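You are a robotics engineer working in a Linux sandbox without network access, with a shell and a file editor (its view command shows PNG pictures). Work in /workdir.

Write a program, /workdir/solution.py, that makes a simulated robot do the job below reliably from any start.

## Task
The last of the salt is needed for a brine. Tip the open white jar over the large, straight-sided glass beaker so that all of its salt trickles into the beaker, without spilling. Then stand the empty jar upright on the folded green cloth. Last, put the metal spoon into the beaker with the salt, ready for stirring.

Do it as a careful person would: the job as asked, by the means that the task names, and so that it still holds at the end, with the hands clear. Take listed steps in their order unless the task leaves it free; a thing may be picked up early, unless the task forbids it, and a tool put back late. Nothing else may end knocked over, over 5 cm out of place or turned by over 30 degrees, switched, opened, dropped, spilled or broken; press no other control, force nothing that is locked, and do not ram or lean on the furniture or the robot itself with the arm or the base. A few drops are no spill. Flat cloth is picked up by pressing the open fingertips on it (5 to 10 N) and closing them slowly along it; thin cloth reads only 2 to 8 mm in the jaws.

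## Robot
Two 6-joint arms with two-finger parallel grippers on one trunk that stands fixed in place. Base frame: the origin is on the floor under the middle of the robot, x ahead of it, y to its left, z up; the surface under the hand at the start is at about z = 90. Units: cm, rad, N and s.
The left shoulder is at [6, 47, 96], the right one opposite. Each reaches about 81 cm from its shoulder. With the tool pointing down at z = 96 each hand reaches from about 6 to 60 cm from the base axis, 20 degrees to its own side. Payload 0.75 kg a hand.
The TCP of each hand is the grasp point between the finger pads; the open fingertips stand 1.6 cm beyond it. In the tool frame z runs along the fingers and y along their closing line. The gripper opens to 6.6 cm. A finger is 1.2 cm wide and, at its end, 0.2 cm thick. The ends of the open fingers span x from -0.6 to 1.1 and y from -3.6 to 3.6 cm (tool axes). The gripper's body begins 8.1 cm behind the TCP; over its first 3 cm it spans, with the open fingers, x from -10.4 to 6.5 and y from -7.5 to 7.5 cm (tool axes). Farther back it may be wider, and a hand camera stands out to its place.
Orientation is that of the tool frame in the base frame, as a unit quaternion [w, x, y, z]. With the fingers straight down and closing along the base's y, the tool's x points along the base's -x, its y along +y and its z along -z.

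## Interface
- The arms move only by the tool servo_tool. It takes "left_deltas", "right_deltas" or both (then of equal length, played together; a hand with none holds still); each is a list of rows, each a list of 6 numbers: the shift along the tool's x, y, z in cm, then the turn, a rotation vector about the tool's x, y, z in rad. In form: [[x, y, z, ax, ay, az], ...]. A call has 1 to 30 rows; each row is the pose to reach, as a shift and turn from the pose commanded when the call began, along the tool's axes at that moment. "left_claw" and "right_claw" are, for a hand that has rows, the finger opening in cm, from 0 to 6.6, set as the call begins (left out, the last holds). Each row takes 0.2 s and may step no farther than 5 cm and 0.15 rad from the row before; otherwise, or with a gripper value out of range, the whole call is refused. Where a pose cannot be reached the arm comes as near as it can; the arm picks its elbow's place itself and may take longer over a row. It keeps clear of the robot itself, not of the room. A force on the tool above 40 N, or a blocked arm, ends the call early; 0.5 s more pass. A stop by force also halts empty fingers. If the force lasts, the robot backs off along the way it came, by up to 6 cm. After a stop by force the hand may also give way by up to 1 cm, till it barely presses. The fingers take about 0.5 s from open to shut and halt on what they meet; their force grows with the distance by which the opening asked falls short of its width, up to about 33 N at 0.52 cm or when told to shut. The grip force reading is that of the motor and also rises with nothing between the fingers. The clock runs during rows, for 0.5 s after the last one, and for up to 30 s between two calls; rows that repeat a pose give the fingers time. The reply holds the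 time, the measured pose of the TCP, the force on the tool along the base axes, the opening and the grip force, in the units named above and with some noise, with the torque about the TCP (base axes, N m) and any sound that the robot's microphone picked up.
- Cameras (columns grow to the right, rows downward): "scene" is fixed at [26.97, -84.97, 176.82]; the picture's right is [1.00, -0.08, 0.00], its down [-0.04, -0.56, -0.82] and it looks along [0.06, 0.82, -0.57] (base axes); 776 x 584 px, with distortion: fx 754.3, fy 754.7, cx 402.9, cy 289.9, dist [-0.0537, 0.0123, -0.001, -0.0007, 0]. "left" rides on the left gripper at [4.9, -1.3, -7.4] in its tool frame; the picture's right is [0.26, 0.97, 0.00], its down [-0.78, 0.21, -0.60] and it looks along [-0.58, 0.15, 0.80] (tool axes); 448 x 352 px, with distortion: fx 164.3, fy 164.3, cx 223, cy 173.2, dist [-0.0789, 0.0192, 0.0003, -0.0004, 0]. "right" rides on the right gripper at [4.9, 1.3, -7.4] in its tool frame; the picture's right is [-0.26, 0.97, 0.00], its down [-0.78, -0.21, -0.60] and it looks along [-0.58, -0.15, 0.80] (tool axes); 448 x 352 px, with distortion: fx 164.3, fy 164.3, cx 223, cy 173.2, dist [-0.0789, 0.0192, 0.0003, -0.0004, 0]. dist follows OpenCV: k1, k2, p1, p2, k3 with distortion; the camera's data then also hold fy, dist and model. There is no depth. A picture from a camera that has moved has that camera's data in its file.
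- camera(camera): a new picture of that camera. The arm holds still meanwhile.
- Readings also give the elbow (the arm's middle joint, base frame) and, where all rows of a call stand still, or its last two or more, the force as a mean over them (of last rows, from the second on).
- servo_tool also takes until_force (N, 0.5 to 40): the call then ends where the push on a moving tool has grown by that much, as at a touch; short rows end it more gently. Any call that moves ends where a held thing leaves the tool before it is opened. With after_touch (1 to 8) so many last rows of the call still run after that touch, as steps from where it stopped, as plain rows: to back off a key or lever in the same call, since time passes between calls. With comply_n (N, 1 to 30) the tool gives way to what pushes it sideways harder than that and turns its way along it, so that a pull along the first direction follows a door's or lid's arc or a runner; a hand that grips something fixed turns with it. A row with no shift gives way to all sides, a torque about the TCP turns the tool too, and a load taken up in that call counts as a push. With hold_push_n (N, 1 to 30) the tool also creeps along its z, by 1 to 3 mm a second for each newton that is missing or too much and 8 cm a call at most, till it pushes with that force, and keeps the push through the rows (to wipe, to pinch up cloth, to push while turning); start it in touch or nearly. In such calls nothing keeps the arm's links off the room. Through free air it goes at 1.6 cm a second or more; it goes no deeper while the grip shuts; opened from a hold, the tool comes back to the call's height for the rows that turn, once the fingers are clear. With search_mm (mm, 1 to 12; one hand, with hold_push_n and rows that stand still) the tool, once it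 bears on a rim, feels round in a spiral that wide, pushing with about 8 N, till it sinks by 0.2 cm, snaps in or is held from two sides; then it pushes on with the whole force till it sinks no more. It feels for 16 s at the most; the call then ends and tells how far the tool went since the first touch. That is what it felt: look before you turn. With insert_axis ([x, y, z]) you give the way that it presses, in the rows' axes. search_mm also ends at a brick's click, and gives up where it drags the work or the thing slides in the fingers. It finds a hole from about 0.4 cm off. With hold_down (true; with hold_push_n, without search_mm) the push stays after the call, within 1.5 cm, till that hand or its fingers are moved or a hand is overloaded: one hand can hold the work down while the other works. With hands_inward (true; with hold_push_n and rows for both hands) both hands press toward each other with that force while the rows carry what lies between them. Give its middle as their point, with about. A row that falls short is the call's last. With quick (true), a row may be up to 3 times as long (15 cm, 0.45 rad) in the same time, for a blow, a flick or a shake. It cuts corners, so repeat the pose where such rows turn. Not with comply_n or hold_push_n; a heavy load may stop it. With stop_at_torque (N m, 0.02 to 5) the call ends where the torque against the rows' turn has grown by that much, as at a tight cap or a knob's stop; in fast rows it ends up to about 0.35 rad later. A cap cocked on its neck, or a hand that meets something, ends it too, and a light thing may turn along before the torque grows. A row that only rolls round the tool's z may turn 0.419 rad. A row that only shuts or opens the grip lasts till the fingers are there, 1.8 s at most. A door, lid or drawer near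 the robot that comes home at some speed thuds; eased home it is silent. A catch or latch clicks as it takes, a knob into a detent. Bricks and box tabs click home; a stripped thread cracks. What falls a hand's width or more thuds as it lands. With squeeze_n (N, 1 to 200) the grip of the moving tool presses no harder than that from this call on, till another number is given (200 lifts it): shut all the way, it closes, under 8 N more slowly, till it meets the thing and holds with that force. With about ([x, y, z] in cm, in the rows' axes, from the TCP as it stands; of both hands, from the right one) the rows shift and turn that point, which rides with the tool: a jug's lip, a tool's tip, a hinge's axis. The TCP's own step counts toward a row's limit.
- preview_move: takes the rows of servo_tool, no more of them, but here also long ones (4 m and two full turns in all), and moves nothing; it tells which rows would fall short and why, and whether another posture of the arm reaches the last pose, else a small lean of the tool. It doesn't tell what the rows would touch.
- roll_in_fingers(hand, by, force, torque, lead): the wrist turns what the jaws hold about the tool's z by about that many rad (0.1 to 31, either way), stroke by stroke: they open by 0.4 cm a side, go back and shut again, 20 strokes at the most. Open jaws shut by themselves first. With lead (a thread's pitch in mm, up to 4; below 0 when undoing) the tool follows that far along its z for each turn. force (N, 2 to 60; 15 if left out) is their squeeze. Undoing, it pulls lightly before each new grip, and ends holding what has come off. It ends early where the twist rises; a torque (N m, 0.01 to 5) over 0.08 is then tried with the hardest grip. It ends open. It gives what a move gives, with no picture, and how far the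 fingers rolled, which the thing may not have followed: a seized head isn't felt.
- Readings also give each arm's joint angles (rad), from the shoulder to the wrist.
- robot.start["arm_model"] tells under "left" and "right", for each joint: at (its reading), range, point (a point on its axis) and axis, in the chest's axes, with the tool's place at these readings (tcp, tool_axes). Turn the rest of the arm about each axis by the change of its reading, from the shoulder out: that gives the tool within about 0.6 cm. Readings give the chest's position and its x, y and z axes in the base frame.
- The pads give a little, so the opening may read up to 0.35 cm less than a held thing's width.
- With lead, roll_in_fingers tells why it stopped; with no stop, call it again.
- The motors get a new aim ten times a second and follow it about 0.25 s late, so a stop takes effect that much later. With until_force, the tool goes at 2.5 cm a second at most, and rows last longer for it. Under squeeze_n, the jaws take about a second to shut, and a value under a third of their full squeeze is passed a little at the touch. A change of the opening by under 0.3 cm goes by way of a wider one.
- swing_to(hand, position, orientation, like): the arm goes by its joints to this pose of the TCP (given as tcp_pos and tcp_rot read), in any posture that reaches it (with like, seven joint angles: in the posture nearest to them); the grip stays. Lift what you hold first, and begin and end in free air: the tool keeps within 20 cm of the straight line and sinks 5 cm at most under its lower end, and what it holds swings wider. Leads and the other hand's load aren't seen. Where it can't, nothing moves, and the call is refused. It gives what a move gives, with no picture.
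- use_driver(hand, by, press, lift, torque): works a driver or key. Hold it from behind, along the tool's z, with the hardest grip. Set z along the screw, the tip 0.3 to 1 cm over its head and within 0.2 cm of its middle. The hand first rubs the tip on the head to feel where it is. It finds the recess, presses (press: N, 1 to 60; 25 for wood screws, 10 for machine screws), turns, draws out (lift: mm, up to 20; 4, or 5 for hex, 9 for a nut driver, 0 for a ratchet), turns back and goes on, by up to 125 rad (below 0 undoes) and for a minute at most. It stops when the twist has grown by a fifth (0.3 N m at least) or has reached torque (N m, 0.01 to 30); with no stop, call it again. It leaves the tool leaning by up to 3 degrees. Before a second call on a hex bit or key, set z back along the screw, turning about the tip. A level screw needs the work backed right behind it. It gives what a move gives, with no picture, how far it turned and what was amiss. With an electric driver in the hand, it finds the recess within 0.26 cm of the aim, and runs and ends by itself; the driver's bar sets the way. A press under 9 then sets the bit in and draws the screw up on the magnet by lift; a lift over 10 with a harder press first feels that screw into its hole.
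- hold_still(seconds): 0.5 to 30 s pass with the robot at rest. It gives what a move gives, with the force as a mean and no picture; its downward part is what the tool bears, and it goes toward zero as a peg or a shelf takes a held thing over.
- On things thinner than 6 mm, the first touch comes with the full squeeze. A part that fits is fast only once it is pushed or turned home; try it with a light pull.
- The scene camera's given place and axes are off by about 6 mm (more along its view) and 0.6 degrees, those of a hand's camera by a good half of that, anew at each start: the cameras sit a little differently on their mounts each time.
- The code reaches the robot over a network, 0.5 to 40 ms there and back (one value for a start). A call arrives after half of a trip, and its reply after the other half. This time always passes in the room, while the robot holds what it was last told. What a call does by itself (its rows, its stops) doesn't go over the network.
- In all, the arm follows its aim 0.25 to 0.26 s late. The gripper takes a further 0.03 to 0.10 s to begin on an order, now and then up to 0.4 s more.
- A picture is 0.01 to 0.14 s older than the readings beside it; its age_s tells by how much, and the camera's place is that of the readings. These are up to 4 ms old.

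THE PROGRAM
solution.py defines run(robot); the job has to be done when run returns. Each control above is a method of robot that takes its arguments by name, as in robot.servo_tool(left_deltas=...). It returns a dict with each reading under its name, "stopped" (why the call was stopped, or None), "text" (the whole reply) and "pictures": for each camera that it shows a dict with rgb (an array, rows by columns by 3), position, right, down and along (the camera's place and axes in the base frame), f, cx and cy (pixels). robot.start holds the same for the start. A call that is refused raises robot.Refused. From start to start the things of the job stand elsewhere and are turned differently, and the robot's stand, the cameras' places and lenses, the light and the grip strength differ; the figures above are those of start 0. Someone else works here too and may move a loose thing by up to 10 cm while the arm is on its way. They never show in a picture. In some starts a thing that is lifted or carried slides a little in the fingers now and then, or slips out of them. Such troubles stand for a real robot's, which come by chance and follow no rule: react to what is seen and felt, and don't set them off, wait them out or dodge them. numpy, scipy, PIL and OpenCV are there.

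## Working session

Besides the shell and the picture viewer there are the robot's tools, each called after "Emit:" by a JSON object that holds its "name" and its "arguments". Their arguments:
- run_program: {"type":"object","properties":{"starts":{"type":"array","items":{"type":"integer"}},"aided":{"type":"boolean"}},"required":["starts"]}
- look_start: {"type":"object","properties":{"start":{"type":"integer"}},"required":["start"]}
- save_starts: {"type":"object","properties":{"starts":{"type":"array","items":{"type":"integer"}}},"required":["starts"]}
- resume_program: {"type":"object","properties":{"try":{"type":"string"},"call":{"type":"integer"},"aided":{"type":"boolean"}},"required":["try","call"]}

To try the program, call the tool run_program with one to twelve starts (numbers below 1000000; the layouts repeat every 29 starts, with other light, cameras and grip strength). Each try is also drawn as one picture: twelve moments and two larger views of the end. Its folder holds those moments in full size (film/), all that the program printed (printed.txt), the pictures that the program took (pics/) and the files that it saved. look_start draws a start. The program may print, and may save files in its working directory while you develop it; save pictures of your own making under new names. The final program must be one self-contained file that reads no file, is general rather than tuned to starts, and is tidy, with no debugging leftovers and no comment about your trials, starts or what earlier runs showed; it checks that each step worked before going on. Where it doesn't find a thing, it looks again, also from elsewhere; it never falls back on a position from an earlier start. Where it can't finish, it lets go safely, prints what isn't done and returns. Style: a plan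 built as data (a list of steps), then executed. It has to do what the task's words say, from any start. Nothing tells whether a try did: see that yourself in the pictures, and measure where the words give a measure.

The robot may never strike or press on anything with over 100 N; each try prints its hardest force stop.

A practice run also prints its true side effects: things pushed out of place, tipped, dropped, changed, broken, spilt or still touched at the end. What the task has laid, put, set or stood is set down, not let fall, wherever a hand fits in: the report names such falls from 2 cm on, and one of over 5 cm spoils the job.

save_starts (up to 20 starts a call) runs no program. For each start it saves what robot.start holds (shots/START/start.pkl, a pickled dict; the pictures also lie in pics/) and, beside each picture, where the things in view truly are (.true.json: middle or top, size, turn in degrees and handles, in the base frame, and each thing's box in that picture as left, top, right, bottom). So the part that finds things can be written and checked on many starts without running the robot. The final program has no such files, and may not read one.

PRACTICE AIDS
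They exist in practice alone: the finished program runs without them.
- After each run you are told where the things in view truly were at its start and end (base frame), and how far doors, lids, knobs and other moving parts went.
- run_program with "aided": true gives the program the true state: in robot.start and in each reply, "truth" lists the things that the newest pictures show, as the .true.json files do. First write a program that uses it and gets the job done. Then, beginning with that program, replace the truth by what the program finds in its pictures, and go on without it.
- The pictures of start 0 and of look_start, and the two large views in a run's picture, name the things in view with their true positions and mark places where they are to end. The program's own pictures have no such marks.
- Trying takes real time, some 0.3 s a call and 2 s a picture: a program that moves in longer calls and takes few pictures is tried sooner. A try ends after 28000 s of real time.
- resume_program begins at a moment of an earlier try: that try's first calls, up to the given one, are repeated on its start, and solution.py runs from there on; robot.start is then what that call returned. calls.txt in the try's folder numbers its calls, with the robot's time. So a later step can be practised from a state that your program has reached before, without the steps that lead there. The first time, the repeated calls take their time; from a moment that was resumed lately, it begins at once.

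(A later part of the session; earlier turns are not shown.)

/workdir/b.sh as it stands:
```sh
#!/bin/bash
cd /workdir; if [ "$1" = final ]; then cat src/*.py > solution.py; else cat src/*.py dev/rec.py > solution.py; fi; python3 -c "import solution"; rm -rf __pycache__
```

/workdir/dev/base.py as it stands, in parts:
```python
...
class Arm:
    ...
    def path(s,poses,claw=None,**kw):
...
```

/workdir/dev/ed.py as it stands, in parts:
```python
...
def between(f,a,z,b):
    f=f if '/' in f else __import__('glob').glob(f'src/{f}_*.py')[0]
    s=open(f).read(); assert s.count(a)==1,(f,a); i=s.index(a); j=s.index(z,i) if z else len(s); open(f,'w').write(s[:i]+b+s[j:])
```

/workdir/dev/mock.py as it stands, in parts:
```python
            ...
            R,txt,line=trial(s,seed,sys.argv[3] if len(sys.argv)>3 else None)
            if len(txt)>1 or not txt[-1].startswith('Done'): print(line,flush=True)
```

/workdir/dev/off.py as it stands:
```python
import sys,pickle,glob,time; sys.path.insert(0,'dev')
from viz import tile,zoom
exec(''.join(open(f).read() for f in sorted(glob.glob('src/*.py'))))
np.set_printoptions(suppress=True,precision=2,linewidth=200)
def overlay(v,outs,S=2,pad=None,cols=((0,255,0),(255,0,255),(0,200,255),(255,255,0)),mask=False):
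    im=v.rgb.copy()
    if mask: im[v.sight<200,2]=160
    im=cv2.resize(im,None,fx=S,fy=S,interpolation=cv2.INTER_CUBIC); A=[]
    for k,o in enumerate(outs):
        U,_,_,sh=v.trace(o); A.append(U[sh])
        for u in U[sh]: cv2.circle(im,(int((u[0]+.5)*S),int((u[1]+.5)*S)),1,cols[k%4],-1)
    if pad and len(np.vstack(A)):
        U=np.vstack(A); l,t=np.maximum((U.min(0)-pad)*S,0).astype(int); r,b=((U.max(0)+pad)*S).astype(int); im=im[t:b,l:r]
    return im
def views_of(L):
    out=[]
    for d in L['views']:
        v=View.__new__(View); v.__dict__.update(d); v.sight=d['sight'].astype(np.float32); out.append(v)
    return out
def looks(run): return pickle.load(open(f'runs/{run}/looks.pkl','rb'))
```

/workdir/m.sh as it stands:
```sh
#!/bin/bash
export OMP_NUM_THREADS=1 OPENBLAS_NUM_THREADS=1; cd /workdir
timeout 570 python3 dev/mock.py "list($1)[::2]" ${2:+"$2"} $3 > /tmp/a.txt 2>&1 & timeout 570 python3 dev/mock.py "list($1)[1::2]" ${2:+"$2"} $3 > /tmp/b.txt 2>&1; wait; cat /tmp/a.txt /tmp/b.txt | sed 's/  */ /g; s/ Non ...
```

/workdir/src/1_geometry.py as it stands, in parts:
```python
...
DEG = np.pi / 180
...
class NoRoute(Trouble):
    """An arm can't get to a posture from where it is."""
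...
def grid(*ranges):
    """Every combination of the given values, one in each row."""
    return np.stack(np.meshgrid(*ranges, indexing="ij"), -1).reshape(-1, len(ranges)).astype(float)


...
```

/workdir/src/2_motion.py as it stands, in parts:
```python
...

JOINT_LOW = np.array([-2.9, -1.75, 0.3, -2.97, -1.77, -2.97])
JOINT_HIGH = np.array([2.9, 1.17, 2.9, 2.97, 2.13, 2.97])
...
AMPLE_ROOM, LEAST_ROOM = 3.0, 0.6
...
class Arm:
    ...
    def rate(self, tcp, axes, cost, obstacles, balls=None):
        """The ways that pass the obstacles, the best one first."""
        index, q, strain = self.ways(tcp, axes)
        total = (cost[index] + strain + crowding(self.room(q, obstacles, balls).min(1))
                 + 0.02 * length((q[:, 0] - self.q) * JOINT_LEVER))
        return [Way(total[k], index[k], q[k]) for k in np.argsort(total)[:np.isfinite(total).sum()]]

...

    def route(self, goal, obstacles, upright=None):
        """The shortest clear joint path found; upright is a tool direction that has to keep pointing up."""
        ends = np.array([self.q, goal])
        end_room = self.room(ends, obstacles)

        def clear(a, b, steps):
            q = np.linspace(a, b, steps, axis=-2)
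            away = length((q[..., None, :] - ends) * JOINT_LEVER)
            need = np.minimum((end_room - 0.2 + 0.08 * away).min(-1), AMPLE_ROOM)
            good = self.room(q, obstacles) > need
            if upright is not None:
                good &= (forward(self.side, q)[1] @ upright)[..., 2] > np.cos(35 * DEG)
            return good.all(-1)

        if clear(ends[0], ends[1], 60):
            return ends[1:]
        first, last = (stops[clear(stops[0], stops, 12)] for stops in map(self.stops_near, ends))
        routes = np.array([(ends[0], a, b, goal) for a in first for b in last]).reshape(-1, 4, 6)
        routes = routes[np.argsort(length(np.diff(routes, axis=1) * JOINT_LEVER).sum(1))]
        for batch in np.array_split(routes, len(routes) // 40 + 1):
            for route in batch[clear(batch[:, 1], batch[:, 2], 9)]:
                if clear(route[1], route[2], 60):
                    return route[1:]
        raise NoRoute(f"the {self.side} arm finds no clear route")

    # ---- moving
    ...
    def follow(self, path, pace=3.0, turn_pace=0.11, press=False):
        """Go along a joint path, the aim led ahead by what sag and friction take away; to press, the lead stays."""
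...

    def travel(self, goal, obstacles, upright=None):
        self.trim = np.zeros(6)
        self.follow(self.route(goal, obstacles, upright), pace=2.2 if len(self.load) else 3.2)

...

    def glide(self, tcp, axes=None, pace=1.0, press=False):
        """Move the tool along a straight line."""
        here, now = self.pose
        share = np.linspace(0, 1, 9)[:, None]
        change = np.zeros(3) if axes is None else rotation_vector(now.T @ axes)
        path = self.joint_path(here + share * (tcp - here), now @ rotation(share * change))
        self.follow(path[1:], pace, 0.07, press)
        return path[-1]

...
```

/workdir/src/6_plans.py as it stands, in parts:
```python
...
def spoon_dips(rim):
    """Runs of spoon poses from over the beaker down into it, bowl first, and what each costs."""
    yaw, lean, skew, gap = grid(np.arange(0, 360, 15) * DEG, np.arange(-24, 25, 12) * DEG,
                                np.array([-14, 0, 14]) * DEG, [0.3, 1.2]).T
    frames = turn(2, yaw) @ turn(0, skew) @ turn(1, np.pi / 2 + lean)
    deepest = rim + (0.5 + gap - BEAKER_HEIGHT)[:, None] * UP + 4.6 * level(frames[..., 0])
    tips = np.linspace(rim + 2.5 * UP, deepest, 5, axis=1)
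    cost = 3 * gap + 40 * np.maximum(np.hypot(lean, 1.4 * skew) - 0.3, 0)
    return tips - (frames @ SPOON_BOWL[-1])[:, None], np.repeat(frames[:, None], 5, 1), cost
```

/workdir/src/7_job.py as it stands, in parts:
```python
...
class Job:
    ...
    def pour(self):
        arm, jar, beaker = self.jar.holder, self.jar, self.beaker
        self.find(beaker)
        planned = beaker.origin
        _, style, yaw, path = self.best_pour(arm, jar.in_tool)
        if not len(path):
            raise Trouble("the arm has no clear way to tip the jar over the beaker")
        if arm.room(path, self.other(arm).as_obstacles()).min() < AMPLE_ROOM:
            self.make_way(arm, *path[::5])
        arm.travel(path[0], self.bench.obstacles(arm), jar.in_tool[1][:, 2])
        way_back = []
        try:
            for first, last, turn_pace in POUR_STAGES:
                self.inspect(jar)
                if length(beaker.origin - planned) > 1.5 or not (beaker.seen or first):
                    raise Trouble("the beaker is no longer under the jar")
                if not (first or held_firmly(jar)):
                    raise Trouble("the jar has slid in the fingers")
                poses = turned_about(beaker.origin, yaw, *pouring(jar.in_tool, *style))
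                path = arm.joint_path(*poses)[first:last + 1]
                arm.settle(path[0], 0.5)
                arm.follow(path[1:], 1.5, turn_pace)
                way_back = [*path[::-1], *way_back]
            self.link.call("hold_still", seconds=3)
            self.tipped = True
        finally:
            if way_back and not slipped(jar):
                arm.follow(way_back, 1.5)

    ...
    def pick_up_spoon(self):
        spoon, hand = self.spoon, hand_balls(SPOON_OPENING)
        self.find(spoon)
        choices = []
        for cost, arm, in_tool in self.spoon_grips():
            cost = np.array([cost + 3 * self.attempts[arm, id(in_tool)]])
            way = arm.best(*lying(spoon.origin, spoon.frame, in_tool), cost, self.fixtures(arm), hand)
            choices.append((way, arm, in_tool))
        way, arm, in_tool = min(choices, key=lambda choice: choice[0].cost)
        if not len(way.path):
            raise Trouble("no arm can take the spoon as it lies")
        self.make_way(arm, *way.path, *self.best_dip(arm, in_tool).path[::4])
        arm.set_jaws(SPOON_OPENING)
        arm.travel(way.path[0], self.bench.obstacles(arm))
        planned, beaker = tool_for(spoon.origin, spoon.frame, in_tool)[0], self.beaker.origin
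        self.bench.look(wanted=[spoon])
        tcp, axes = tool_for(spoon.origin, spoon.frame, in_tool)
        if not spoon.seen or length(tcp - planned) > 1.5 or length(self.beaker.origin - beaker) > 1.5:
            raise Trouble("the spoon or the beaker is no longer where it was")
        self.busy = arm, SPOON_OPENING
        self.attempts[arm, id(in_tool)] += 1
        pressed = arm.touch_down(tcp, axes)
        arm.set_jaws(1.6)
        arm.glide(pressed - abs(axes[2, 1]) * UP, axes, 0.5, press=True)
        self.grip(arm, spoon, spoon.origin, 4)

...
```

```bash
cd /workdir && python3 - <<'EOF'
import sys; sys.path.insert(0,'dev'); from ed import *
sub('2','JOINT_LOW = np.array([-2.9, -1.75, 0.3,','# The elbow stays bent: with the arm nearly straight, the joints\' friction reads as a large force.\nJOINT_LOW = np.array([-2.9, -1.75, 0.7,')
sub('2','''    def route(self, goal, obstacles, upright=None):
        """The shortest clear joint path found; upright is a tool direction that has to keep pointing up."""''','''    def route(self, goal, obstacles, margin, upright):
        """The shortest clear joint path, if one is found; upright is a tool direction that has to point up."""''')
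sub('2','(end_room - 0.2 + 0.08 * away).min(-1), AMPLE_ROOM)','(end_room - 0.2 + 0.009 * margin ** 2 * away).min(-1), margin)')
sub('2','''                    return route[1:]
        raise NoRoute(f"the {self.side} arm finds no clear route")
''','''                    return route[1:]
        return None
''')
between('2','    def travel(self','    def glide(','''    def travel(self, goals, obstacles, upright=None):
        """Go to the first of these postures that has a route, a roomy one if it can be; returns its number."""
        for margin, (number, goal) in itertools.product((AMPLE_ROOM, AMPLE_ROOM / 2), enumerate(goals)):
            route = self.route(goal, obstacles, margin, upright)
            if route is not None:
                self.trim = np.zeros(6)
                self.follow(route, pace=margin * (0.75 if len(self.load) else 1.05))
                return number
        raise NoRoute(f"the {self.side} arm has no clear way there")

    def begin(self, tcp, axes, cost, near, on_the_way, upright=None, balls=None):
        """Travel to the start of the best run of poses that passes the near obstacles; returns its number."""
        ways = self.rate(tcp, axes, cost, near, balls)[:5]
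        return ways[self.travel([way.path[0] for way in ways], on_the_way, upright)].number

''')
sub('7','arm.travel(path[0], ','arm.travel(path[:1], ')
sub('7','arm.travel(way.path[0], ','arm.travel(way.path[:1], ')
sub('6','''grid(np.arange(0, 360, 15) * DEG, np.arange(-24, 25, 12) * DEG,
                                np.array([-14, 0, 14]) * DEG, [0.3, 1.2]).T''','''grid(np.arange(0, 360, 15) * DEG, *[np.arange(-24, 25, 12) * DEG] * 2, [0.3, 1.2]).T''')
sub('6','np.hypot(lean, 1.4 * skew)','np.hypot(lean, skew)')
EOF
./m.sh 'range(29)' '[None]'
```

```text
(no output)
```

```bash
cd /workdir && sed -i "s/if len(txt)>1 or not txt/if __import__('os').environ.get('ALL') or len(txt)>1 or not txt/" dev/mock.py && ALL=1 ./m.sh 'range(29)' '[None]' | sed 's/\[\] Done: th//' | sort -n
```

```text
0 t153 cpu8 lJ P1:30/0.0 lS -5.2/30/0 dip3 
1 t136 cpu6 lJ P1:30/0.0 rS -5.2/-0/0 dip11 
2 t145 cpu7 lJ P7:20/0.0 rS -5.2/-0/0 dip13 
3 t206 cpu10 rJ P1:30/0.0 lJ rS -1.2/-15/0 dipinf rS -5.2/15/-0 dip6 
4 t148 cpu13 lJ P1:30/0.0 rS -5.2/30/-0 dip2 
5 t173 cpu6 rJ P1:30/0.0 lJ rS -5.2/30/0 dip4 
6 t190 cpu22 lJ P8:20/0.0 rS -1.2/-0/0 dipinf rS -5.2/30/-0 dip3 
7 t188 cpu23 lJ P10:20/0.0 rS -1.2/-0/-8 dipinf rS -5.2/30/0 dip4 
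8 t192 cpu21 lJ P1:30/0.0 rS -1.2/-15/15 dipinf lS -5.2/30/-0 dip3 
9 t150 cpu9 lJ P1:30/0.0 lS -5.2/30/-0 dip4 
10 t136 cpu6 lJ P1:30/0.0 lS -5.2/30/-0 dip5 
11 t216 cpu18 rJ P1:30/0.0 lJ rS -1.2/15/-23 dipinf rS -5.2/30/-0 dip2 
12 t178 cpu5 rJ P2:30/0.0 lJ rS -5.2/15/-0 dip6 
13 t194 cpu33 lJ P1:30/0.0 rS -1.2/-0/0 dipinf rS -5.2/30/-0 dip3 
14 t182 cpu13 lJ P9:20/0.0 rS -1.2/-0/-8 dipinf rS -5.2/30/-0 dip5 
15 t146 cpu7 lJ P1:30/0.0 lS -4.4/30/0 dip7 
16 t222 cpu15 rJ P1:30/0.0 lJ rS -1.2/0/-16 dipinf rS -5.2/15/0 dip5 
17 t191 cpu19 lJ P1:30/0.0 rS -1.2/15/-0 dipinf rS -5.2/15/-0 dip5 
18 t150 cpu10 lJ P1:30/0.0 rS -5.2/15/0 dip7 
19 t144 cpu12 lJ P1:30/0.0 rS -5.2/0/0 dip7 
20 t178 cpu9 rJ P1:30/0.0 lJ rS -5.2/30/0 dip4 
21 t186 cpu18 lJ P1:30/0.0 rS -1.2/-15/-15 dipinf lS -5.2/30/-0 dip2 
22 t142 cpu8 lJ P2:30/0.0 lS -5.2/30/-0 dip6 
23 t192 cpu21 lJ P9:20/0.0 rS -1.2/15/-8 dipinf rS -5.2/30/-0 dip2 
24 t143 cpu7 lJ P1:30/0.0 rS -5.2/30/0 dip7 
25 t145 cpu9 lJ P8:20/0.0 rS -5.2/30/-0 dip3 
26 t142 cpu9 lJ P1:30/0.0 lS -5.2/30/-0 dip3 
27 t151 cpu9 lJ P1:30/0.0 rS -5.2/15/-0 dip6 
28 t142 cpu10 lJ P1:30/0.0 rS -5.2/15/0 dip6 
```

```bash
cd /workdir && ./m.sh 'range(29)' '[1,2]'
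```

```text
3 1 spoon->[48. -3.] t263 cpu12 rJ P1:30/0.0 lJ lS -1.2/30/14 dipinf lS -1.2/30/7 dipinf rS -5.2/30/-0 dip5 ['the left arm has no clear way there.'] Done: th
```

```bash
cd /workdir && ./b.sh && cat > s.sh <<'EOF'
#!/bin/bash
# s.sh NNN: one-line digest of each try of a run
for d in $(ls -d /workdir/runs/$1_* | sort -t t -k3 -n); do echo -n "${d##*start}: "; grep -e '!!' -e speckle -e leaning -e 'jaws 0' -e '^> pour' -e '^cpu' $d/out.txt | grep -v -e None -e 'handle [a-z]* 0.0$' | sed 's/  */ /g; s/speckle \(.\)[a-z]* /sp\1/; s/leaning_handle \(.\)[a-z]* /h\1/; s/jaws 0 \([0-9.]*\).*/w\1/; s/> pour/P/; s/cpu \([0-9]*\).*/cpu\1/; s/!! the /!/; s/^ //' | cut -c1-50 | tr '\n' ' '; echo; done
EOF
chmod +x s.sh; ./s.sh 013
```

```text
3: w6.03 P spl5.2 w6.04 spl1.47 w0.56 w0.81 hr1.0 cpu42 
10: !right arm finds no clear route w5.97 P spr6.17 spl1.0 w0.81 hl0.88 cpu26 
16: w6.13 P sps9.85 spl1.09 !spoon or the beaker is no longer where it was !right arm did not get there: stopped in row 3 (ri !right arm did not get there: stopped in row 3 (ri !right arm did not get there: stopped in row 3 (ri w0.53 w0.75 !spoon has slipped out of the fingers hr0.14 hr0.49 hr0.83 cpu70 
20: w6.13 P sps11.7 spl1.33 w0.78 hr0.99 cpu30 
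```

Emit:
{"name": "run_program", "arguments": {"starts": [30,31,33,34,35,38,40,41,42,43,44,46], "aided": true}}

```text
start 30: the program ran to its end; ended at 252 s after 152 calls; force stops 0; side effects: none; picture: runs/014_start30/film.png
truly, at the start (base frame, cm): salt jar middle [36.0, 23.4, 94.1], turned -103.0 degrees; large beaker middle [56.6, 4.4, 95.6], turned -6.0 degrees; folded cleaning cloth middle [53.1, 43.3, 91.0], turned 22.0 degrees; sample spoon middle [46.6, -11.9, 90.7], turned 119.0 degrees; analytical balance door middle [43.2, -40.2, 111.8], turned to 0.0 degrees (shut 0.0, open 100.0); analytical balance tare key middle [34.0, -45.0, 95.6], slid to -0.0 (shut 0.0, open 0.2); analytical balance middle [48.8, -40.0, 109.2], turned 0.0 degrees; analytical balance weighing pan middle [52.0, -40.0, 97.0], slid to -0.0 (shut 0.0, open 0.1); plastic beaker middle [44.0, -78.0, 95.6], turned 100.0 degrees; lid middle [58.0, 23.0, 90.7], turned 0.0 degrees
truly, at the end (base frame, cm): salt jar middle [52.7, 43.4, 96.2], turned -106.0 degrees; large beaker middle [56.6, 4.4, 95.6], turned -6.0 degrees; folded cleaning cloth middle [53.1, 43.3, 91.0], turned 22.0 degrees; sample spoon middle [55.6, 6.0, 96.7], turned -55.0 degrees; analytical balance door middle [43.2, -40.2, 111.8], turned to 0.0 degrees (shut 0.0, open 100.0); analytical balance middle [48.8, -40.0, 109.2], turned 0.0 degrees; lid middle [58.0, 23.0, 90.7], turned 0.0 degrees; analytical balance weighing pan middle [52.0, -40.0, 97.0], slid to -0.0 (shut 0.0, open 0.1); analytical balance tare key middle [34.0, -45.0, 95.6], slid to -0.0 (shut 0.0, open 0.2)
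truly, parts that move: analytical balance door turns from 0 (shut) to 100 (open) degrees: 0 at the start, 0 to 0 on the way, 0 at the end; analytical balance tare key slides from 0 (shut) to 2 (open) mm: -0 at the start, -0 to -0 on the way, -0 at the end; analytical balance weighing pan slides from 0 (shut) to 1 (open) mm: -0 at the start, -0 to -0 on the way, -0 at the end; standards drawer slides from 0 (shut) to 380 (open) mm: 0 at the start, 0 to 0 on the way, 0 at the end; archive drawer slides from 0 (shut) to 380 (open) mm: 0 at the start, 0 to 0 on the way, 0 at the end
Done: the salt and the spoon are in the beaker, and the jar stands on the cloth.

start 31: the program ran to its end; ended at 205 s after 132 calls; force stops 0; side effects: none; picture: runs/014_start31/film.png
truly, at the start (base frame, cm): salt jar middle [44.4, 19.4, 94.1], turned 123.0 degrees; large beaker middle [55.7, -4.9, 95.6], turned 100.0 degrees; folded cleaning cloth middle [48.4, 38.3, 91.0], turned -160.0 degrees; sample spoon middle [36.8, -11.9, 90.7], turned 132.0 degrees; analytical balance door middle [43.2, -35.2, 111.8], turned to 0.0 degrees (shut 0.0, open 100.0); analytical balance tare key middle [34.0, -40.0, 95.6], slid to -0.0 (shut 0.0, open 0.2); analytical balance middle [48.8, -35.0, 109.2], turned 0.0 degrees; analytical balance weighing pan middle [52.0, -35.0, 97.0], slid to -0.0 (shut 0.0, open 0.1); plastic beaker middle [44.0, -73.0, 95.6], turned 100.0 degrees
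truly, at the end (base frame, cm): salt jar middle [48.7, 37.7, 96.2], turned 146.0 degrees; large beaker middle [55.7, -4.9, 95.6], turned 100.0 degrees; folded cleaning cloth middle [48.4, 38.3, 91.0], turned -160.0 degrees; sample spoon middle [50.8, -9.0, 90.7], turned 159.0 degrees; analytical balance door middle [43.2, -35.2, 111.8], turned to 0.0 degrees (shut 0.0, open 100.0); lid middle [58.0, 5.0, 90.7], turned 0.0 degrees; analytical balance middle [48.8, -35.0, 109.2], turned 0.0 degrees; analytical balance weighing pan middle [52.0, -35.0, 97.0], slid to -0.0 (shut 0.0, open 0.1); analytical balance tare key middle [34.0, -40.0, 95.6], slid to -0.0 (shut 0.0, open 0.2)
truly, parts that move: analytical balance door turns from 0 (shut) to 100 (open) degrees: 0 at the start, 0 to 0 on the way, 0 at the end; analytical balance tare key slides from 0 (shut) to 2 (open) mm: -0 at the start, -0 to -0 on the way, -0 at the end; analytical balance weighing pan slides from 0 (shut) to 1 (open) mm: -0 at the start, -0 to -0 on the way, -0 at the end; standards drawer slides from 0 (shut) to 380 (open) mm: 0 at the start, 0 to 0 on the way, 0 at the end; archive drawer slides from 0 (shut) to 380 (open) mm: 0 at the start, 0 to 0 on the way, 0 at the end
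To put the spoon into the beaker: the right arm did not get there: stopped in row 14 (right hand): the held thing left the tool; the commanded pose is now the measured one.
To put the spoon into the beaker: no arm can take the spoon as it lies.
To put the spoon into the beaker: no arm can take the spoon as it lies.
To put the spoon into the beaker: no arm can take the spoon as it lies.
To put the spoon into the beaker: no arm can take the spoon as it lies.
To put the spoon into the beaker: no arm can take the spoon as it lies.
To put the spoon into the beaker: no arm can take the spoon as it lies.
To put the spoon into the beaker: no arm can take the spoon as it lies.
Not done: put the spoon into the beaker; take the hands away.

start 33: the program ran to its end; ended at 192 s after 115 calls; force stops 0; side effects: none; picture: runs/014_start33/film.png
truly, at the start (base frame, cm): salt jar middle [41.3, 18.2, 94.1], turned -104.0 degrees; large beaker middle [35.7, 3.7, 95.6], turned 101.0 degrees; folded cleaning cloth middle [49.9, 46.7, 91.0], turned 33.0 degrees; sample spoon middle [37.8, -6.7, 90.7], turned 15.0 degrees; analytical balance door middle [43.2, -35.2, 111.8], turned to 0.0 degrees (shut 0.0, open 100.0); analytical balance tare key middle [34.0, -40.0, 95.6], slid to -0.0 (shut 0.0, open 0.2); analytical balance middle [48.8, -35.0, 109.2], turned 0.0 degrees; analytical balance weighing pan middle [52.0, -35.0, 97.0], slid to -0.0 (shut 0.0, open 0.1); plastic beaker middle [44.0, -73.0, 95.6], turned 100.0 degrees
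truly, at the end (base frame, cm): salt jar middle [49.8, 46.9, 96.2], turned -66.0 degrees; large beaker middle [35.7, 3.7, 95.6], turned 101.0 degrees; folded cleaning cloth middle [49.9, 46.7, 91.0], turned 33.0 degrees; sample spoon middle [37.0, 4.8, 96.9], turned -146.0 degrees; analytical balance door middle [43.2, -35.2, 111.8], turned to 0.0 degrees (shut 0.0, open 100.0); analytical balance middle [48.8, -35.0, 109.2], turned 0.0 degrees; lid middle [54.7, 15.0, 90.7], turned 0.0 degrees; analytical balance weighing pan middle [52.0, -35.0, 97.0], slid to -0.0 (shut 0.0, open 0.1)
truly, parts that move: analytical balance door turns from 0 (shut) to 100 (open) degrees: 0 at the start, 0 to 0 on the way, 0 at the end; analytical balance tare key slides from 0 (shut) to 2 (open) mm: -0 at the start, -0 to -0 on the way, -0 at the end; analytical balance weighing pan slides from 0 (shut) to 1 (open) mm: -0 at the start, -0 to -0 on the way, -0 at the end; standards drawer slides from 0 (shut) to 380 (open) mm: 0 at the start, 0 to 0 on the way, 0 at the end; archive drawer slides from 0 (shut) to 380 (open) mm: 0 at the start, 0 to 0 on the way, 0 at the end
Done: the salt and the spoon are in the beaker, and the jar stands on the cloth.

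start 34: the program ran to its end; ended at 142 s after 159 calls; force stops 0; side effects: none; picture: runs/014_start34/film.png
truly, at the start (base frame, cm): salt jar middle [44.5, 8.3, 94.1], turned -128.0 degrees; large beaker middle [59.4, -11.7, 95.6], turned -155.0 degrees; folded cleaning cloth middle [70.0, 32.7, 91.0], turned -86.0 degrees; sample spoon middle [40.1, -9.5, 90.7], turned 53.0 degrees; analytical balance door middle [43.2, -40.2, 111.8], turned to 0.0 degrees (shut 0.0, open 100.0); analytical balance tare key middle [34.0, -45.0, 95.6], slid to -0.0 (shut 0.0, open 0.2); analytical balance middle [48.8, -40.0, 109.2], turned 0.0 degrees; analytical balance weighing pan middle [52.0, -40.0, 97.0], slid to -0.0 (shut 0.0, open 0.1); plastic beaker middle [44.0, -78.0, 95.6], turned 100.0 degrees
truly, at the end (base frame, cm): salt jar middle [48.2, -18.8, 94.1], turned 159.0 degrees; large beaker middle [59.4, -11.7, 95.6], turned -155.0 degrees; folded cleaning cloth middle [70.0, 32.7, 91.0], turned -86.0 degrees; sample spoon middle [40.1, -9.5, 90.7], turned 53.0 degrees; analytical balance door middle [43.2, -40.2, 111.8], turned to 0.0 degrees (shut 0.0, open 100.0); analytical balance weighing pan middle [52.0, -40.0, 97.0], slid to -0.0 (shut 0.0, open 0.1); analytical balance middle [48.8, -40.0, 109.2], turned 0.0 degrees; archive drawer middle [46.5, -26.5, 74.7], slid to 0.0 (shut 0.0, open 38.0); lid middle [69.3, 10.0, 90.7], turned 0.0 degrees
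truly, parts that move: analytical balance door turns from 0 (shut) to 100 (open) degrees: 0 at the start, 0 to 0 on the way, 0 at the end; analytical balance tare key slides from 0 (shut) to 2 (open) mm: -0 at the start, -0 to -0 on the way, -0 at the end; analytical balance weighing pan slides from 0 (shut) to 1 (open) mm: -0 at the start, -0 to -0 on the way, -0 at the end; standards drawer slides from 0 (shut) to 380 (open) mm: 0 at the start, 0 to 0 on the way, 0 at the end; archive drawer slides from 0 (shut) to 380 (open) mm: 0 at the start, 0 to 0 on the way, 0 at the end
To pour the salt into the beaker: the beaker is no longer under the jar.
To pour the salt into the beaker: the beaker is no longer under the jar.
To pour the salt into the beaker: the beaker is no longer under the jar.
To pour the salt into the beaker: the beaker is no longer under the jar.
To pour the salt into the beaker: the beaker is no longer under the jar.
To pour the salt into the beaker: the beaker is no longer under the jar.
To pour the salt into the beaker: the beaker is no longer under the jar.
To pour the salt into the beaker: the beaker is no longer under the jar.
Not done: pour the salt into the beaker; stand the jar on the cloth; leave no salt in the jar; put the spoon into the beaker; take the hands away.

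start 35: the program ran to its end; ended at 234 s after 140 calls; force stops 0; side effects: none; picture: runs/014_start35/film.png
truly, at the start (base frame, cm): salt jar middle [32.6, -4.0, 94.1], turned -162.0 degrees; large beaker middle [50.4, -10.4, 95.6], turned 154.0 degrees; folded cleaning cloth middle [39.4, 30.0, 91.0], turned -24.0 degrees; sample spoon middle [37.3, -17.9, 90.7], turned 106.0 degrees; analytical balance door middle [38.2, -40.2, 111.8], turned to 0.0 degrees (shut 0.0, open 100.0); analytical balance tare key middle [29.0, -45.0, 95.6], slid to -0.0 (shut 0.0, open 0.2); analytical balance middle [43.8, -40.0, 109.2], turned 0.0 degrees; analytical balance weighing pan middle [47.0, -40.0, 97.0], slid to -0.0 (shut 0.0, open 0.1); plastic beaker middle [39.0, -78.0, 95.6], turned 100.0 degrees; standards drawer middle [41.5, 33.3, 74.7], slid to 0.0 (shut 0.0, open 38.0)
truly, at the end (base frame, cm): salt jar middle [39.0, 29.9, 96.2], turned -92.0 degrees; large beaker middle [50.4, -10.4, 95.6], turned 154.0 degrees; folded cleaning cloth middle [39.4, 30.0, 91.0], turned -24.0 degrees; sample spoon middle [52.3, -9.3, 97.0], turned -146.0 degrees; analytical balance door middle [38.2, -40.2, 111.8], turned to 0.0 degrees (shut 0.0, open 100.0); lid middle [53.0, 5.4, 90.7], turned 0.0 degrees; analytical balance middle [43.8, -40.0, 109.2], turned 0.0 degrees; analytical balance weighing pan middle [47.0, -40.0, 97.0], slid to -0.0 (shut 0.0, open 0.1); analytical balance tare key middle [29.0, -45.0, 95.6], slid to -0.0 (shut 0.0, open 0.2)
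truly, parts that move: analytical balance door turns from 0 (shut) to 100 (open) degrees: 0 at the start, 0 to 0 on the way, 0 at the end; analytical balance tare key slides from 0 (shut) to 2 (open) mm: -0 at the start, -0 to -0 on the way, -0 at the end; analytical balance weighing pan slides from 0 (shut) to 1 (open) mm: -0 at the start, -0 to -0 on the way, -0 at the end; standards drawer slides from 0 (shut) to 380 (open) mm: 0 at the start, 0 to 0 on the way, 0 at the end; archive drawer slides from 0 (shut) to 380 (open) mm: 0 at the start, 0 to 0 on the way, 0 at the end
Done: the salt and the spoon are in the beaker, and the jar stands on the cloth.

start 38: the program ran to its end; ended at 199 s after 117 calls; force stops 0; side effects: none; picture: runs/014_start38/film.png
truly, at the start (base frame, cm): salt jar middle [30.6, 38.6, 94.1], turned -91.0 degrees; large beaker middle [50.6, 5.7, 95.6], turned 99.0 degrees; folded cleaning cloth middle [49.1, 41.6, 91.0], turned -14.0 degrees; sample spoon middle [31.9, 8.7, 90.7], turned -59.0 degrees; analytical balance door middle [38.2, -25.2, 111.8], turned to 0.0 degrees (shut 0.0, open 100.0); analytical balance tare key middle [29.0, -30.0, 95.6], slid to -0.0 (shut 0.0, open 0.2); plastic beaker middle [39.0, -63.0, 95.6], turned 100.0 degrees; analytical balance middle [43.8, -25.0, 109.2], turned 0.0 degrees; analytical balance weighing pan middle [47.0, -25.0, 97.0], slid to -0.0 (shut 0.0, open 0.1); lid middle [47.9, 25.0, 90.7], turned 0.0 degrees; standards drawer middle [41.5, 48.3, 74.7], slid to 0.0 (shut 0.0, open 38.0)
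truly, at the end (base frame, cm): salt jar middle [49.5, 41.5, 96.2], turned -119.0 degrees; large beaker middle [50.6, 5.7, 95.6], turned 99.0 degrees; folded cleaning cloth middle [49.1, 41.6, 91.0], turned -14.0 degrees; sample spoon middle [52.7, 6.2, 97.1], turned 179.0 degrees; analytical balance door middle [38.2, -25.2, 111.8], turned to 0.0 degrees (shut 0.0, open 100.0); analytical balance middle [43.8, -25.0, 109.2], turned 0.0 degrees; analytical balance weighing pan middle [47.0, -25.0, 97.0], slid to -0.0 (shut 0.0, open 0.1); analytical balance tare key middle [29.0, -30.0, 95.6], slid to -0.0 (shut 0.0, open 0.2); lid middle [47.9, 25.0, 90.7], turned 0.0 degrees; archive drawer middle [41.5, -11.5, 74.7], slid to 0.0 (shut 0.0, open 38.0)
truly, parts that move: analytical balance door turns from 0 (shut) to 100 (open) degrees: 0 at the start, 0 to 0 on the way, 0 at the end; analytical balance tare key slides from 0 (shut) to 2 (open) mm: -0 at the start, -0 to -0 on the way, -0 at the end; analytical balance weighing pan slides from 0 (shut) to 1 (open) mm: -0 at the start, -0 to -0 on the way, -0 at the end; standards drawer slides from 0 (shut) to 380 (open) mm: 0 at the start, 0 to 0 on the way, 0 at the end; archive drawer slides from 0 (shut) to 380 (open) mm: 0 at the start, 0 to 0 on the way, 0 at the end
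Done: the salt and the spoon are in the beaker, and the jar stands on the cloth.

start 40: the program ran to its end; ended at 501 s after 358 calls; force stops 0; side effects: spoon is still touched; picture: runs/014_start40/film.png
truly, at the start (base frame, cm): salt jar middle [36.4, -7.3, 94.1], turned 53.0 degrees; large beaker middle [54.9, -15.4, 95.6], turned 50.0 degrees; folded cleaning cloth middle [46.4, 22.1, 91.0], turned -122.0 degrees; sample spoon middle [40.0, -26.4, 90.7], turned 0.0 degrees; analytical balance door middle [43.2, -40.2, 111.8], turned to 0.0 degrees (shut 0.0, open 100.0); analytical balance tare key middle [34.0, -45.0, 95.6], slid to -0.0 (shut 0.0, open 0.2); analytical balance middle [48.8, -40.0, 109.2], turned 0.0 degrees; analytical balance weighing pan middle [52.0, -40.0, 97.0], slid to -0.0 (shut 0.0, open 0.1); plastic beaker middle [44.0, -78.0, 95.6], turned 100.0 degrees
truly, at the end (base frame, cm): salt jar middle [46.9, 22.0, 96.2], turned 48.0 degrees; large beaker middle [56.0, -24.1, 95.6], turned 50.0 degrees; folded cleaning cloth middle [46.4, 22.1, 91.0], turned -122.0 degrees; sample spoon middle [40.1, -25.3, 95.1], turned 14.0 degrees; analytical balance tare key middle [34.0, -45.0, 95.6], slid to -0.0 (shut 0.0, open 0.2); analytical balance weighing pan middle [52.0, -40.0, 97.0], slid to -0.0 (shut 0.0, open 0.1); lid middle [58.0, -2.4, 90.7], turned 0.0 degrees; analytical balance door middle [43.2, -40.2, 111.8], turned to 0.0 degrees (shut 0.0, open 100.0); archive drawer middle [46.5, -26.5, 74.7], slid to 0.0 (shut 0.0, open 38.0); analytical balance middle [48.8, -40.0, 109.2], turned 0.0 degrees
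truly, parts that move: analytical balance door turns from 0 (shut) to 100 (open) degrees: 0 at the start, 0 to 0 on the way, 0 at the end; analytical balance tare key slides from 0 (shut) to 2 (open) mm: -0 at the start, -0 to -0 on the way, -0 at the end; analytical balance weighing pan slides from 0 (shut) to 1 (open) mm: -0 at the start, -0 to -0 on the way, -0 at the end; standards drawer slides from 0 (shut) to 380 (open) mm: 0 at the start, 0 to 0 on the way, 0 at the end; archive drawer slides from 0 (shut) to 380 (open) mm: 0 at the start, 0 to 0 on the way, 0 at the end
To pour the salt into the beaker: the right arm did not get there: stopped in row 13 (right hand): the held thing left the tool; the commanded pose is now the measured one.
To pour the salt into the beaker: the beaker is nowhere to be seen.
To pour the salt into the beaker: the arm has no clear way to tip the jar over the beaker.
To stand the jar on the cloth: the jar is no longer where it was.
To put the spoon into the beaker: the right arm did not get there: stopped in row 9 (right hand): the held thing left the tool; the commanded pose is now the measured one.
To put the spoon into the beaker: the right arm has no clear way there.
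To put the spoon into the beaker: the right arm has no clear way there.
To put the spoon into the beaker: the right arm has no clear way there.
To put the spoon into the beaker: the right arm has no clear way there.
To put the spoon into the beaker: the right arm has no clear way there.
To put the spoon into the beaker: the right arm has no clear way there.
To put the spoon into the beaker: the right arm has no clear way there.
To set down what is held: the right arm has no clear way there.
To set down what is held: the right arm has no clear way there.
To set down what is held: the right arm has no clear way there.
Not done: put the spoon into the beaker; take the hands away.

start 41: the program ran to its end; ended at 1079 s after 601 calls; force stops 0; side effects: none; picture: runs/014_start41/film.png
truly, at the start (base frame, cm): salt jar middle [41.4, 7.1, 94.1], turned -165.0 degrees; large beaker middle [61.2, -6.2, 95.6], turned -87.0 degrees; folded cleaning cloth middle [59.0, 32.3, 91.0], turned 97.0 degrees; sample spoon middle [51.5, -5.5, 90.7], turned 85.0 degrees; analytical balance door middle [38.2, -40.2, 111.8], turned to 0.0 degrees (shut 0.0, open 100.0); analytical balance tare key middle [29.0, -45.0, 95.6], slid to -0.0 (shut 0.0, open 0.2); analytical balance middle [43.8, -40.0, 109.2], turned 0.0 degrees; analytical balance weighing pan middle [47.0, -40.0, 97.0], slid to -0.0 (shut 0.0, open 0.1); plastic beaker middle [39.0, -78.0, 95.6], turned 100.0 degrees
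truly, at the end (base frame, cm): salt jar middle [58.8, 32.2, 96.2], turned -150.0 degrees; large beaker middle [61.2, -6.2, 95.6], turned -87.0 degrees; folded cleaning cloth middle [59.0, 32.3, 91.0], turned 97.0 degrees; sample spoon middle [59.5, -7.2, 96.8], turned 17.0 degrees; lid middle [71.8, 10.0, 90.7], turned 0.0 degrees; analytical balance middle [43.8, -40.0, 109.2], turned 0.0 degrees; analytical balance weighing pan middle [47.0, -40.0, 97.0], slid to -0.0 (shut 0.0, open 0.1); analytical balance door middle [38.2, -40.2, 111.8], turned to 0.0 degrees (shut 0.0, open 100.0); analytical balance tare key middle [29.0, -45.0, 95.6], slid to -0.0 (shut 0.0, open 0.2)
truly, parts that move: analytical balance door turns from 0 (shut) to 100 (open) degrees: 0 at the start, 0 to 0 on the way, 0 at the end; analytical balance tare key slides from 0 (shut) to 2 (open) mm: -0 at the start, -0 to -0 on the way, -0 at the end; analytical balance weighing pan slides from 0 (shut) to 1 (open) mm: -0 at the start, -0 to -0 on the way, -0 at the end; archive drawer slides from 0 (shut) to 380 (open) mm: 0 at the start, 0 to 0 on the way, 0 at the end; standards drawer slides from 0 (shut) to 380 (open) mm: 0 at the start, 0 to 0 on the way, 0 at the end
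To stand the jar on the cloth: the jar is no longer where it was.
To stand the jar on the cloth: the left arm did not get there: stopped in row 8 (left hand): the held thing left the tool; the commanded pose is now the measured one.
To put the spoon into the beaker: the spoon is nowhere to be seen.
To put the spoon into the beaker: the spoon is nowhere to be seen.
To put the spoon into the beaker: the spoon is nowhere to be seen.
To put the spoon into the beaker: the spoon is nowhere to be seen.
To put the spoon into the beaker: the spoon is nowhere to be seen.
To put the spoon into the beaker: the spoon is nowhere to be seen.
To put the spoon into the beaker: the spoon is nowhere to be seen.
Not done: put the spoon into the beaker; take the hands away.

start 42: the program ran to its end; ended at 287 s after 169 calls; force stops 0; side effects: none; picture: runs/014_start42/film.png
truly, at the start (base frame, cm): salt jar middle [33.7, 5.2, 94.1], turned -72.0 degrees; large beaker middle [33.8, -6.5, 95.6], turned -90.0 degrees; folded cleaning cloth middle [42.5, 29.9, 91.0], turned -92.0 degrees; sample spoon middle [47.4, -14.4, 90.7], turned 115.0 degrees; analytical balance door middle [38.2, -40.2, 111.8], turned to 0.0 degrees (shut 0.0, open 100.0); analytical balance tare key middle [29.0, -45.0, 95.6], slid to -0.0 (shut 0.0, open 0.2); analytical balance middle [43.8, -40.0, 109.2], turned 0.0 degrees; analytical balance weighing pan middle [47.0, -40.0, 97.0], slid to -0.0 (shut 0.0, open 0.1); plastic beaker middle [39.0, -78.0, 95.6], turned 100.0 degrees; standards drawer middle [41.5, 33.3, 74.7], slid to 0.0 (shut 0.0, open 38.0)
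truly, at the end (base frame, cm): salt jar middle [42.7, 29.6, 96.2], turned -15.0 degrees; large beaker middle [33.8, -6.5, 95.6], turned -90.0 degrees; folded cleaning cloth middle [42.5, 29.9, 91.0], turned -91.0 degrees; sample spoon middle [32.8, -5.0, 96.9], turned -69.0 degrees; analytical balance door middle [38.2, -40.2, 111.8], turned to 0.0 degrees (shut 0.0, open 100.0); analytical balance tare key middle [29.0, -45.0, 95.6], slid to -0.0 (shut 0.0, open 0.2); analytical balance middle [43.8, -40.0, 109.2], turned 0.0 degrees; analytical balance weighing pan middle [47.0, -40.0, 97.0], slid to -0.0 (shut 0.0, open 0.1); lid middle [53.0, 4.3, 90.7], turned 0.0 degrees
truly, parts that move: analytical balance door turns from 0 (shut) to 100 (open) degrees: 0 at the start, 0 to 0 on the way, 0 at the end; analytical balance tare key slides from 0 (shut) to 2 (open) mm: -0 at the start, -0 to -0 on the way, -0 at the end; analytical balance weighing pan slides from 0 (shut) to 1 (open) mm: -0 at the start, -0 to -0 on the way, -0 at the end; standards drawer slides from 0 (shut) to 380 (open) mm: 0 at the start, 0 to 0 on the way, 0 at the end; archive drawer slides from 0 (shut) to 380 (open) mm: 0 at the start, 0 to 0 on the way, 0 at the end
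To put the spoon into the beaker: the right arm can't follow that path.
Done: the salt and the spoon are in the beaker, and the jar stands on the cloth.

start 43: the program ran to its end; ended at 830 s after 517 calls; force stops 0; side effects: none; picture: runs/014_start43/film.png
truly, at the start (base frame, cm): salt jar middle [32.7, 17.7, 94.1], turned -146.0 degrees; large beaker middle [59.1, -3.6, 95.6], turned -157.0 degrees; folded cleaning cloth middle [43.9, 41.6, 91.0], turned 158.0 degrees; sample spoon middle [32.8, -1.7, 90.7], turned -165.0 degrees; analytical balance door middle [38.2, -35.2, 111.8], turned to 0.0 degrees (shut 0.0, open 100.0); analytical balance tare key middle [29.0, -40.0, 95.6], slid to -0.0 (shut 0.0, open 0.2); plastic beaker middle [39.0, -73.0, 95.6], turned 100.0 degrees; analytical balance middle [43.8, -35.0, 109.2], turned 0.0 degrees; analytical balance weighing pan middle [47.0, -35.0, 97.0], slid to -0.0 (shut 0.0, open 0.1); standards drawer middle [41.5, 38.3, 74.7], slid to 0.0 (shut 0.0, open 38.0)
truly, at the end (base frame, cm): salt jar middle [44.0, 41.4, 96.2], turned -16.0 degrees; large beaker middle [59.1, -3.6, 95.6], turned -158.0 degrees; folded cleaning cloth middle [43.9, 41.6, 91.0], turned 158.0 degrees; lid middle [57.3, 15.0, 90.7], turned 0.0 degrees; analytical balance middle [43.8, -35.0, 109.2], turned 0.0 degrees; analytical balance weighing pan middle [47.0, -35.0, 97.0], slid to -0.0 (shut 0.0, open 0.1); analytical balance door middle [38.2, -35.2, 111.8], turned to 0.0 degrees (shut 0.0, open 100.0); archive drawer middle [41.5, -21.5, 74.7], slid to 0.0 (shut 0.0, open 38.0); standards drawer middle [41.5, 38.3, 74.7], slid to 0.0 (shut 0.0, open 38.0)
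truly, parts that move: analytical balance door turns from 0 (shut) to 100 (open) degrees: 0 at the start, 0 to 0 on the way, 0 at the end; analytical balance tare key slides from 0 (shut) to 2 (open) mm: -0 at the start, -0 to -0 on the way, -0 at the end; analytical balance weighing pan slides from 0 (shut) to 1 (open) mm: -0 at the start, -0 to -0 on the way, -0 at the end; standards drawer slides from 0 (shut) to 380 (open) mm: 0 at the start, 0 to 0 on the way, 0 at the end; archive drawer slides from 0 (shut) to 380 (open) mm: 0 at the start, 0 to 0 on the way, 0 at the end
To pour the salt into the beaker: the beaker is no longer under the jar.
To pour the salt into the beaker: the beaker is no longer under the jar.
To put the spoon into the beaker: the right arm can't follow that path.
To put the spoon into the beaker: the right arm can't follow that path.
To put the spoon into the beaker: the spoon is nowhere to be seen.
To put the spoon into the beaker: the spoon is nowhere to be seen.
To put the spoon into the beaker: the spoon is nowhere to be seen.
To put the spoon into the beaker: the spoon is nowhere to be seen.
To put the spoon into the beaker: the spoon is nowhere to be seen.
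Not done: put the spoon into the beaker; take the hands away.

start 44: the program ran to its end; ended at 197 s after 117 calls; force stops 0; side effects: none; picture: runs/014_start44/film.png
truly, at the start (base frame, cm): salt jar middle [31.5, 9.9, 94.1], turned 44.0 degrees; large beaker middle [55.7, 5.8, 95.6], turned 106.0 degrees; folded cleaning cloth middle [52.2, 43.0, 91.0], turned 100.0 degrees; sample spoon middle [38.7, -11.9, 90.7], turned -68.0 degrees; analytical balance door middle [38.2, -40.2, 111.8], turned to 0.0 degrees (shut 0.0, open 100.0); analytical balance tare key middle [29.0, -45.0, 95.6], slid to -0.0 (shut 0.0, open 0.2); analytical balance middle [43.8, -40.0, 109.2], turned 0.0 degrees; analytical balance weighing pan middle [47.0, -40.0, 97.0], slid to -0.0 (shut 0.0, open 0.1); plastic beaker middle [39.0, -78.0, 95.6], turned 100.0 degrees; standards drawer middle [41.5, 33.3, 74.7], slid to 0.0 (shut 0.0, open 38.0); lid middle [53.0, 17.1, 90.7], turned 0.0 degrees
truly, at the end (base frame, cm): salt jar middle [51.8, 43.1, 96.2], turned 130.0 degrees; large beaker middle [55.7, 5.8, 95.6], turned 106.0 degrees; folded cleaning cloth middle [52.2, 43.0, 91.0], turned 101.0 degrees; sample spoon middle [57.0, 4.9, 96.9], turned 159.0 degrees; analytical balance door middle [38.2, -40.2, 111.8], turned to 0.0 degrees (shut 0.0, open 100.0); lid middle [53.0, 17.1, 90.7], turned 0.0 degrees; analytical balance middle [43.8, -40.0, 109.2], turned 0.0 degrees; analytical balance weighing pan middle [47.0, -40.0, 97.0], slid to -0.0 (shut 0.0, open 0.1)
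truly, parts that move: analytical balance door turns from 0 (shut) to 100 (open) degrees: 0 at the start, 0 to 0 on the way, 0 at the end; analytical balance tare key slides from 0 (shut) to 2 (open) mm: -0 at the start, -0 to -0 on the way, -0 at the end; analytical balance weighing pan slides from 0 (shut) to 1 (open) mm: -0 at the start, -0 to -0 on the way, -0 at the end; standards drawer slides from 0 (shut) to 380 (open) mm: 0 at the start, 0 to 0 on the way, 0 at the end; archive drawer slides from 0 (shut) to 380 (open) mm: 0 at the start, 0 to 0 on the way, 0 at the end
Done: the salt and the spoon are in the beaker, and the jar stands on the cloth.

start 46: the program ran to its end; ended at 390 s after 238 calls; force stops 0; side effects: none; picture: runs/014_start46/film.png
truly, at the start (base frame, cm): salt jar middle [46.9, 18.7, 94.1], turned -155.0 degrees; large beaker middle [52.1, 3.4, 95.6], turned -42.0 degrees; folded cleaning cloth middle [41.7, 49.1, 91.0], turned 152.0 degrees; sample spoon middle [42.6, -11.2, 90.7], turned 90.0 degrees; analytical balance door middle [48.2, -35.2, 111.8], turned to 0.0 degrees (shut 0.0, open 100.0); analytical balance tare key middle [39.0, -40.0, 95.6], slid to -0.0 (shut 0.0, open 0.2); analytical balance middle [53.8, -35.0, 109.2], turned 0.0 degrees; analytical balance weighing pan middle [57.0, -35.0, 97.0], slid to -0.0 (shut 0.0, open 0.1); plastic beaker middle [49.0, -73.0, 95.6], turned 100.0 degrees
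truly, at the end (base frame, cm): salt jar middle [41.8, 48.4, 96.2], turned -78.0 degrees; large beaker middle [52.1, 3.4, 95.6], turned -42.0 degrees; folded cleaning cloth middle [41.7, 49.1, 91.0], turned 152.0 degrees; sample spoon middle [50.2, 1.7, 97.1], turned 38.0 degrees; analytical balance door middle [48.2, -35.2, 111.8], turned to 0.0 degrees (shut 0.0, open 100.0); lid middle [57.7, 15.0, 90.7], turned 0.0 degrees; analytical balance middle [53.8, -35.0, 109.2], turned 0.0 degrees; analytical balance weighing pan middle [57.0, -35.0, 97.0], slid to -0.0 (shut 0.0, open 0.1)
truly, parts that move: analytical balance door turns from 0 (shut) to 100 (open) degrees: 0 at the start, 0 to 0 on the way, 0 at the end; analytical balance tare key slides from 0 (shut) to 2 (open) mm: -0 at the start, -0 to -0 on the way, -0 at the end; analytical balance weighing pan slides from 0 (shut) to 1 (open) mm: -0 at the start, -0 to -0 on the way, -0 at the end; standards drawer slides from 0 (shut) to 380 (open) mm: 0 at the start, 0 to 0 on the way, 0 at the end; archive drawer slides from 0 (shut) to 380 (open) mm: 0 at the start, 0 to 0 on the way, 0 at the end
To put the spoon into the beaker: the right arm did not get there: stopped in row 8 (right hand): the held thing left the tool; the commanded pose is now the measured one.
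To put the spoon into the beaker: no arm can take the spoon as it lies.
Done: the salt and the spoon are in the beaker, and the jar stands on the cloth.
```

```bash
cd /workdir; ./s.sh 014 | sed 's/\(![^!]*\)\1\1*/\1(xN) /g' | cut -c1-420; cat > o.sh <<'EOF'
#!/bin/bash
# o.sh run [from-pattern] [lines] [things to drop]: the log without rivals
sed -n "/${2:-.}/,\$p" /workdir/runs/$1/out.txt | grep -v -e '^     rival' -e '^> \(watch\|find\|make_way\|lose_hold\|back_off\|recover\|release\|take_\|.*_is_\)' -e 'None$' -e 'handle [a-z]* 0.0$' | sed "s/  */ /g; s/\[ /[/g; s/ \]/]/g; s/| C.*//; s/| [${4:-X}][^|]*//g; s/ err \[[^]]*\]//" | { if [ -z "$Q" ]; then sed 's/ q \[.*//'; else cat; fi; } | cut -c1-170 | head -${3:-60}
EOF
./o.sh 014_start34 '> pour' 9
```

```text
30: w6.12 P sps9.53 spl1.33 w0.84 w0.81 hl0.96 cpu38 
31: w6.12 P spr8.62 spl1.11 w0.84 !right arm did not get there: stopped in row 14 (r !(xN)  no arm can take the spoon as it lies !(xN)  no arm can take the spoon as it lies !(xN)  no arm can take the spoon as it lies !(xN)  no arm can take the spoon as it lies !(xN)  no arm can take the spoon as it lies !(xN)  no arm can take the spoon as it lies !(xN)  no arm can take the spoon as it lies cpu74 
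33: w6.11 P sps9.97 spl1.25 w0.79 hr1.0 cpu27 
34: w5.96 P !beaker is no longer under the jar P (xN) !beaker is no longer under the jar cpu37 
35: w6.03 P spr6.82 spl1.51 w0.58 w0.82 hr1.0 cpu42 
38: w5.93 P sps8.79 spl1.04 w0.82 hl0.68 cpu37 
40: w6.19 P !right arm did not get there: stopped in row 13 (r w6.09 P !right arm has no clear way there !beaker is nowhere to be seen P !arm has no clear way to tip the jar over the beak w6.13 P spl5.56 !jar is no longer where it was w6.05 spl1.32 w0.57 !right arm did not get there: stopped in row 9 (ri w0.19 !right arm has no clear way there (xN) cpu134 
41: w5.98 P sps9.29 !jar is no longer where it was w5.9 !left arm did not get there: stopped in row 8 (lef w5.86 !left arm has no clear way there spl0.85 w0.8 !spoon is nowhere to be seen (xN) cpu604 
42: w6.01 P spr4.13 !right arm has no clear way there (xN) spl0.97 w0.55 !right arm can't follow that path w0.81 hr1.0 cpu68 
43: w5.93 P !beaker is no longer under the jar P (xN) spr8.83 spl1.38 w0.59 !right arm can't follow that path w0.77 !right arm can't follow that path hr0.5 !spoon is nowhere to be seen hr0.48 !spoon is nowhere to be seen hr0.41 !spoon is nowhere to be seen hr0.51 !spoon is nowhere to be seen hr0.5 !spoon is nowhere to be seen hr0.49 cpu428 
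44: w6.15 P sps10.74 spl0.98 w0.79 hl0.95 cpu32 
46: w6.13 P sps7.6 spl1.16 w0.57 w0.79 !right arm did not get there: stopped in row 8 (ri w0.81 hr0.43 hr0.42 hl0.52 hr0.42 hr0.37 !(xN)  no arm can take the spoon as it lies hl0.61 hl0.81 cpu120 
> pour
 style right 1.1 [-1. 0.52 0.]
 r 51.5 [58.7 -16.1 111.6]
 look #40 slr 0.7s | J [0.9 -0.1 -0.1] held [-0.29 0. 0.93] [-0.99 -0. -0.16] w5.96 | B22 [0.8 -0. 0.] 
!! the beaker is no longer under the jar
 style right 0.6 [-1. 0.52 0.]
> hold_jar right
 look #43 slr 0.7s | J [0.9 -0.1 -0.1] held [-0.29 0. 0.93] [-0.99 -0. -0.16] w5.96 | B22 [0.8 -0. 0.] 
> pour
```

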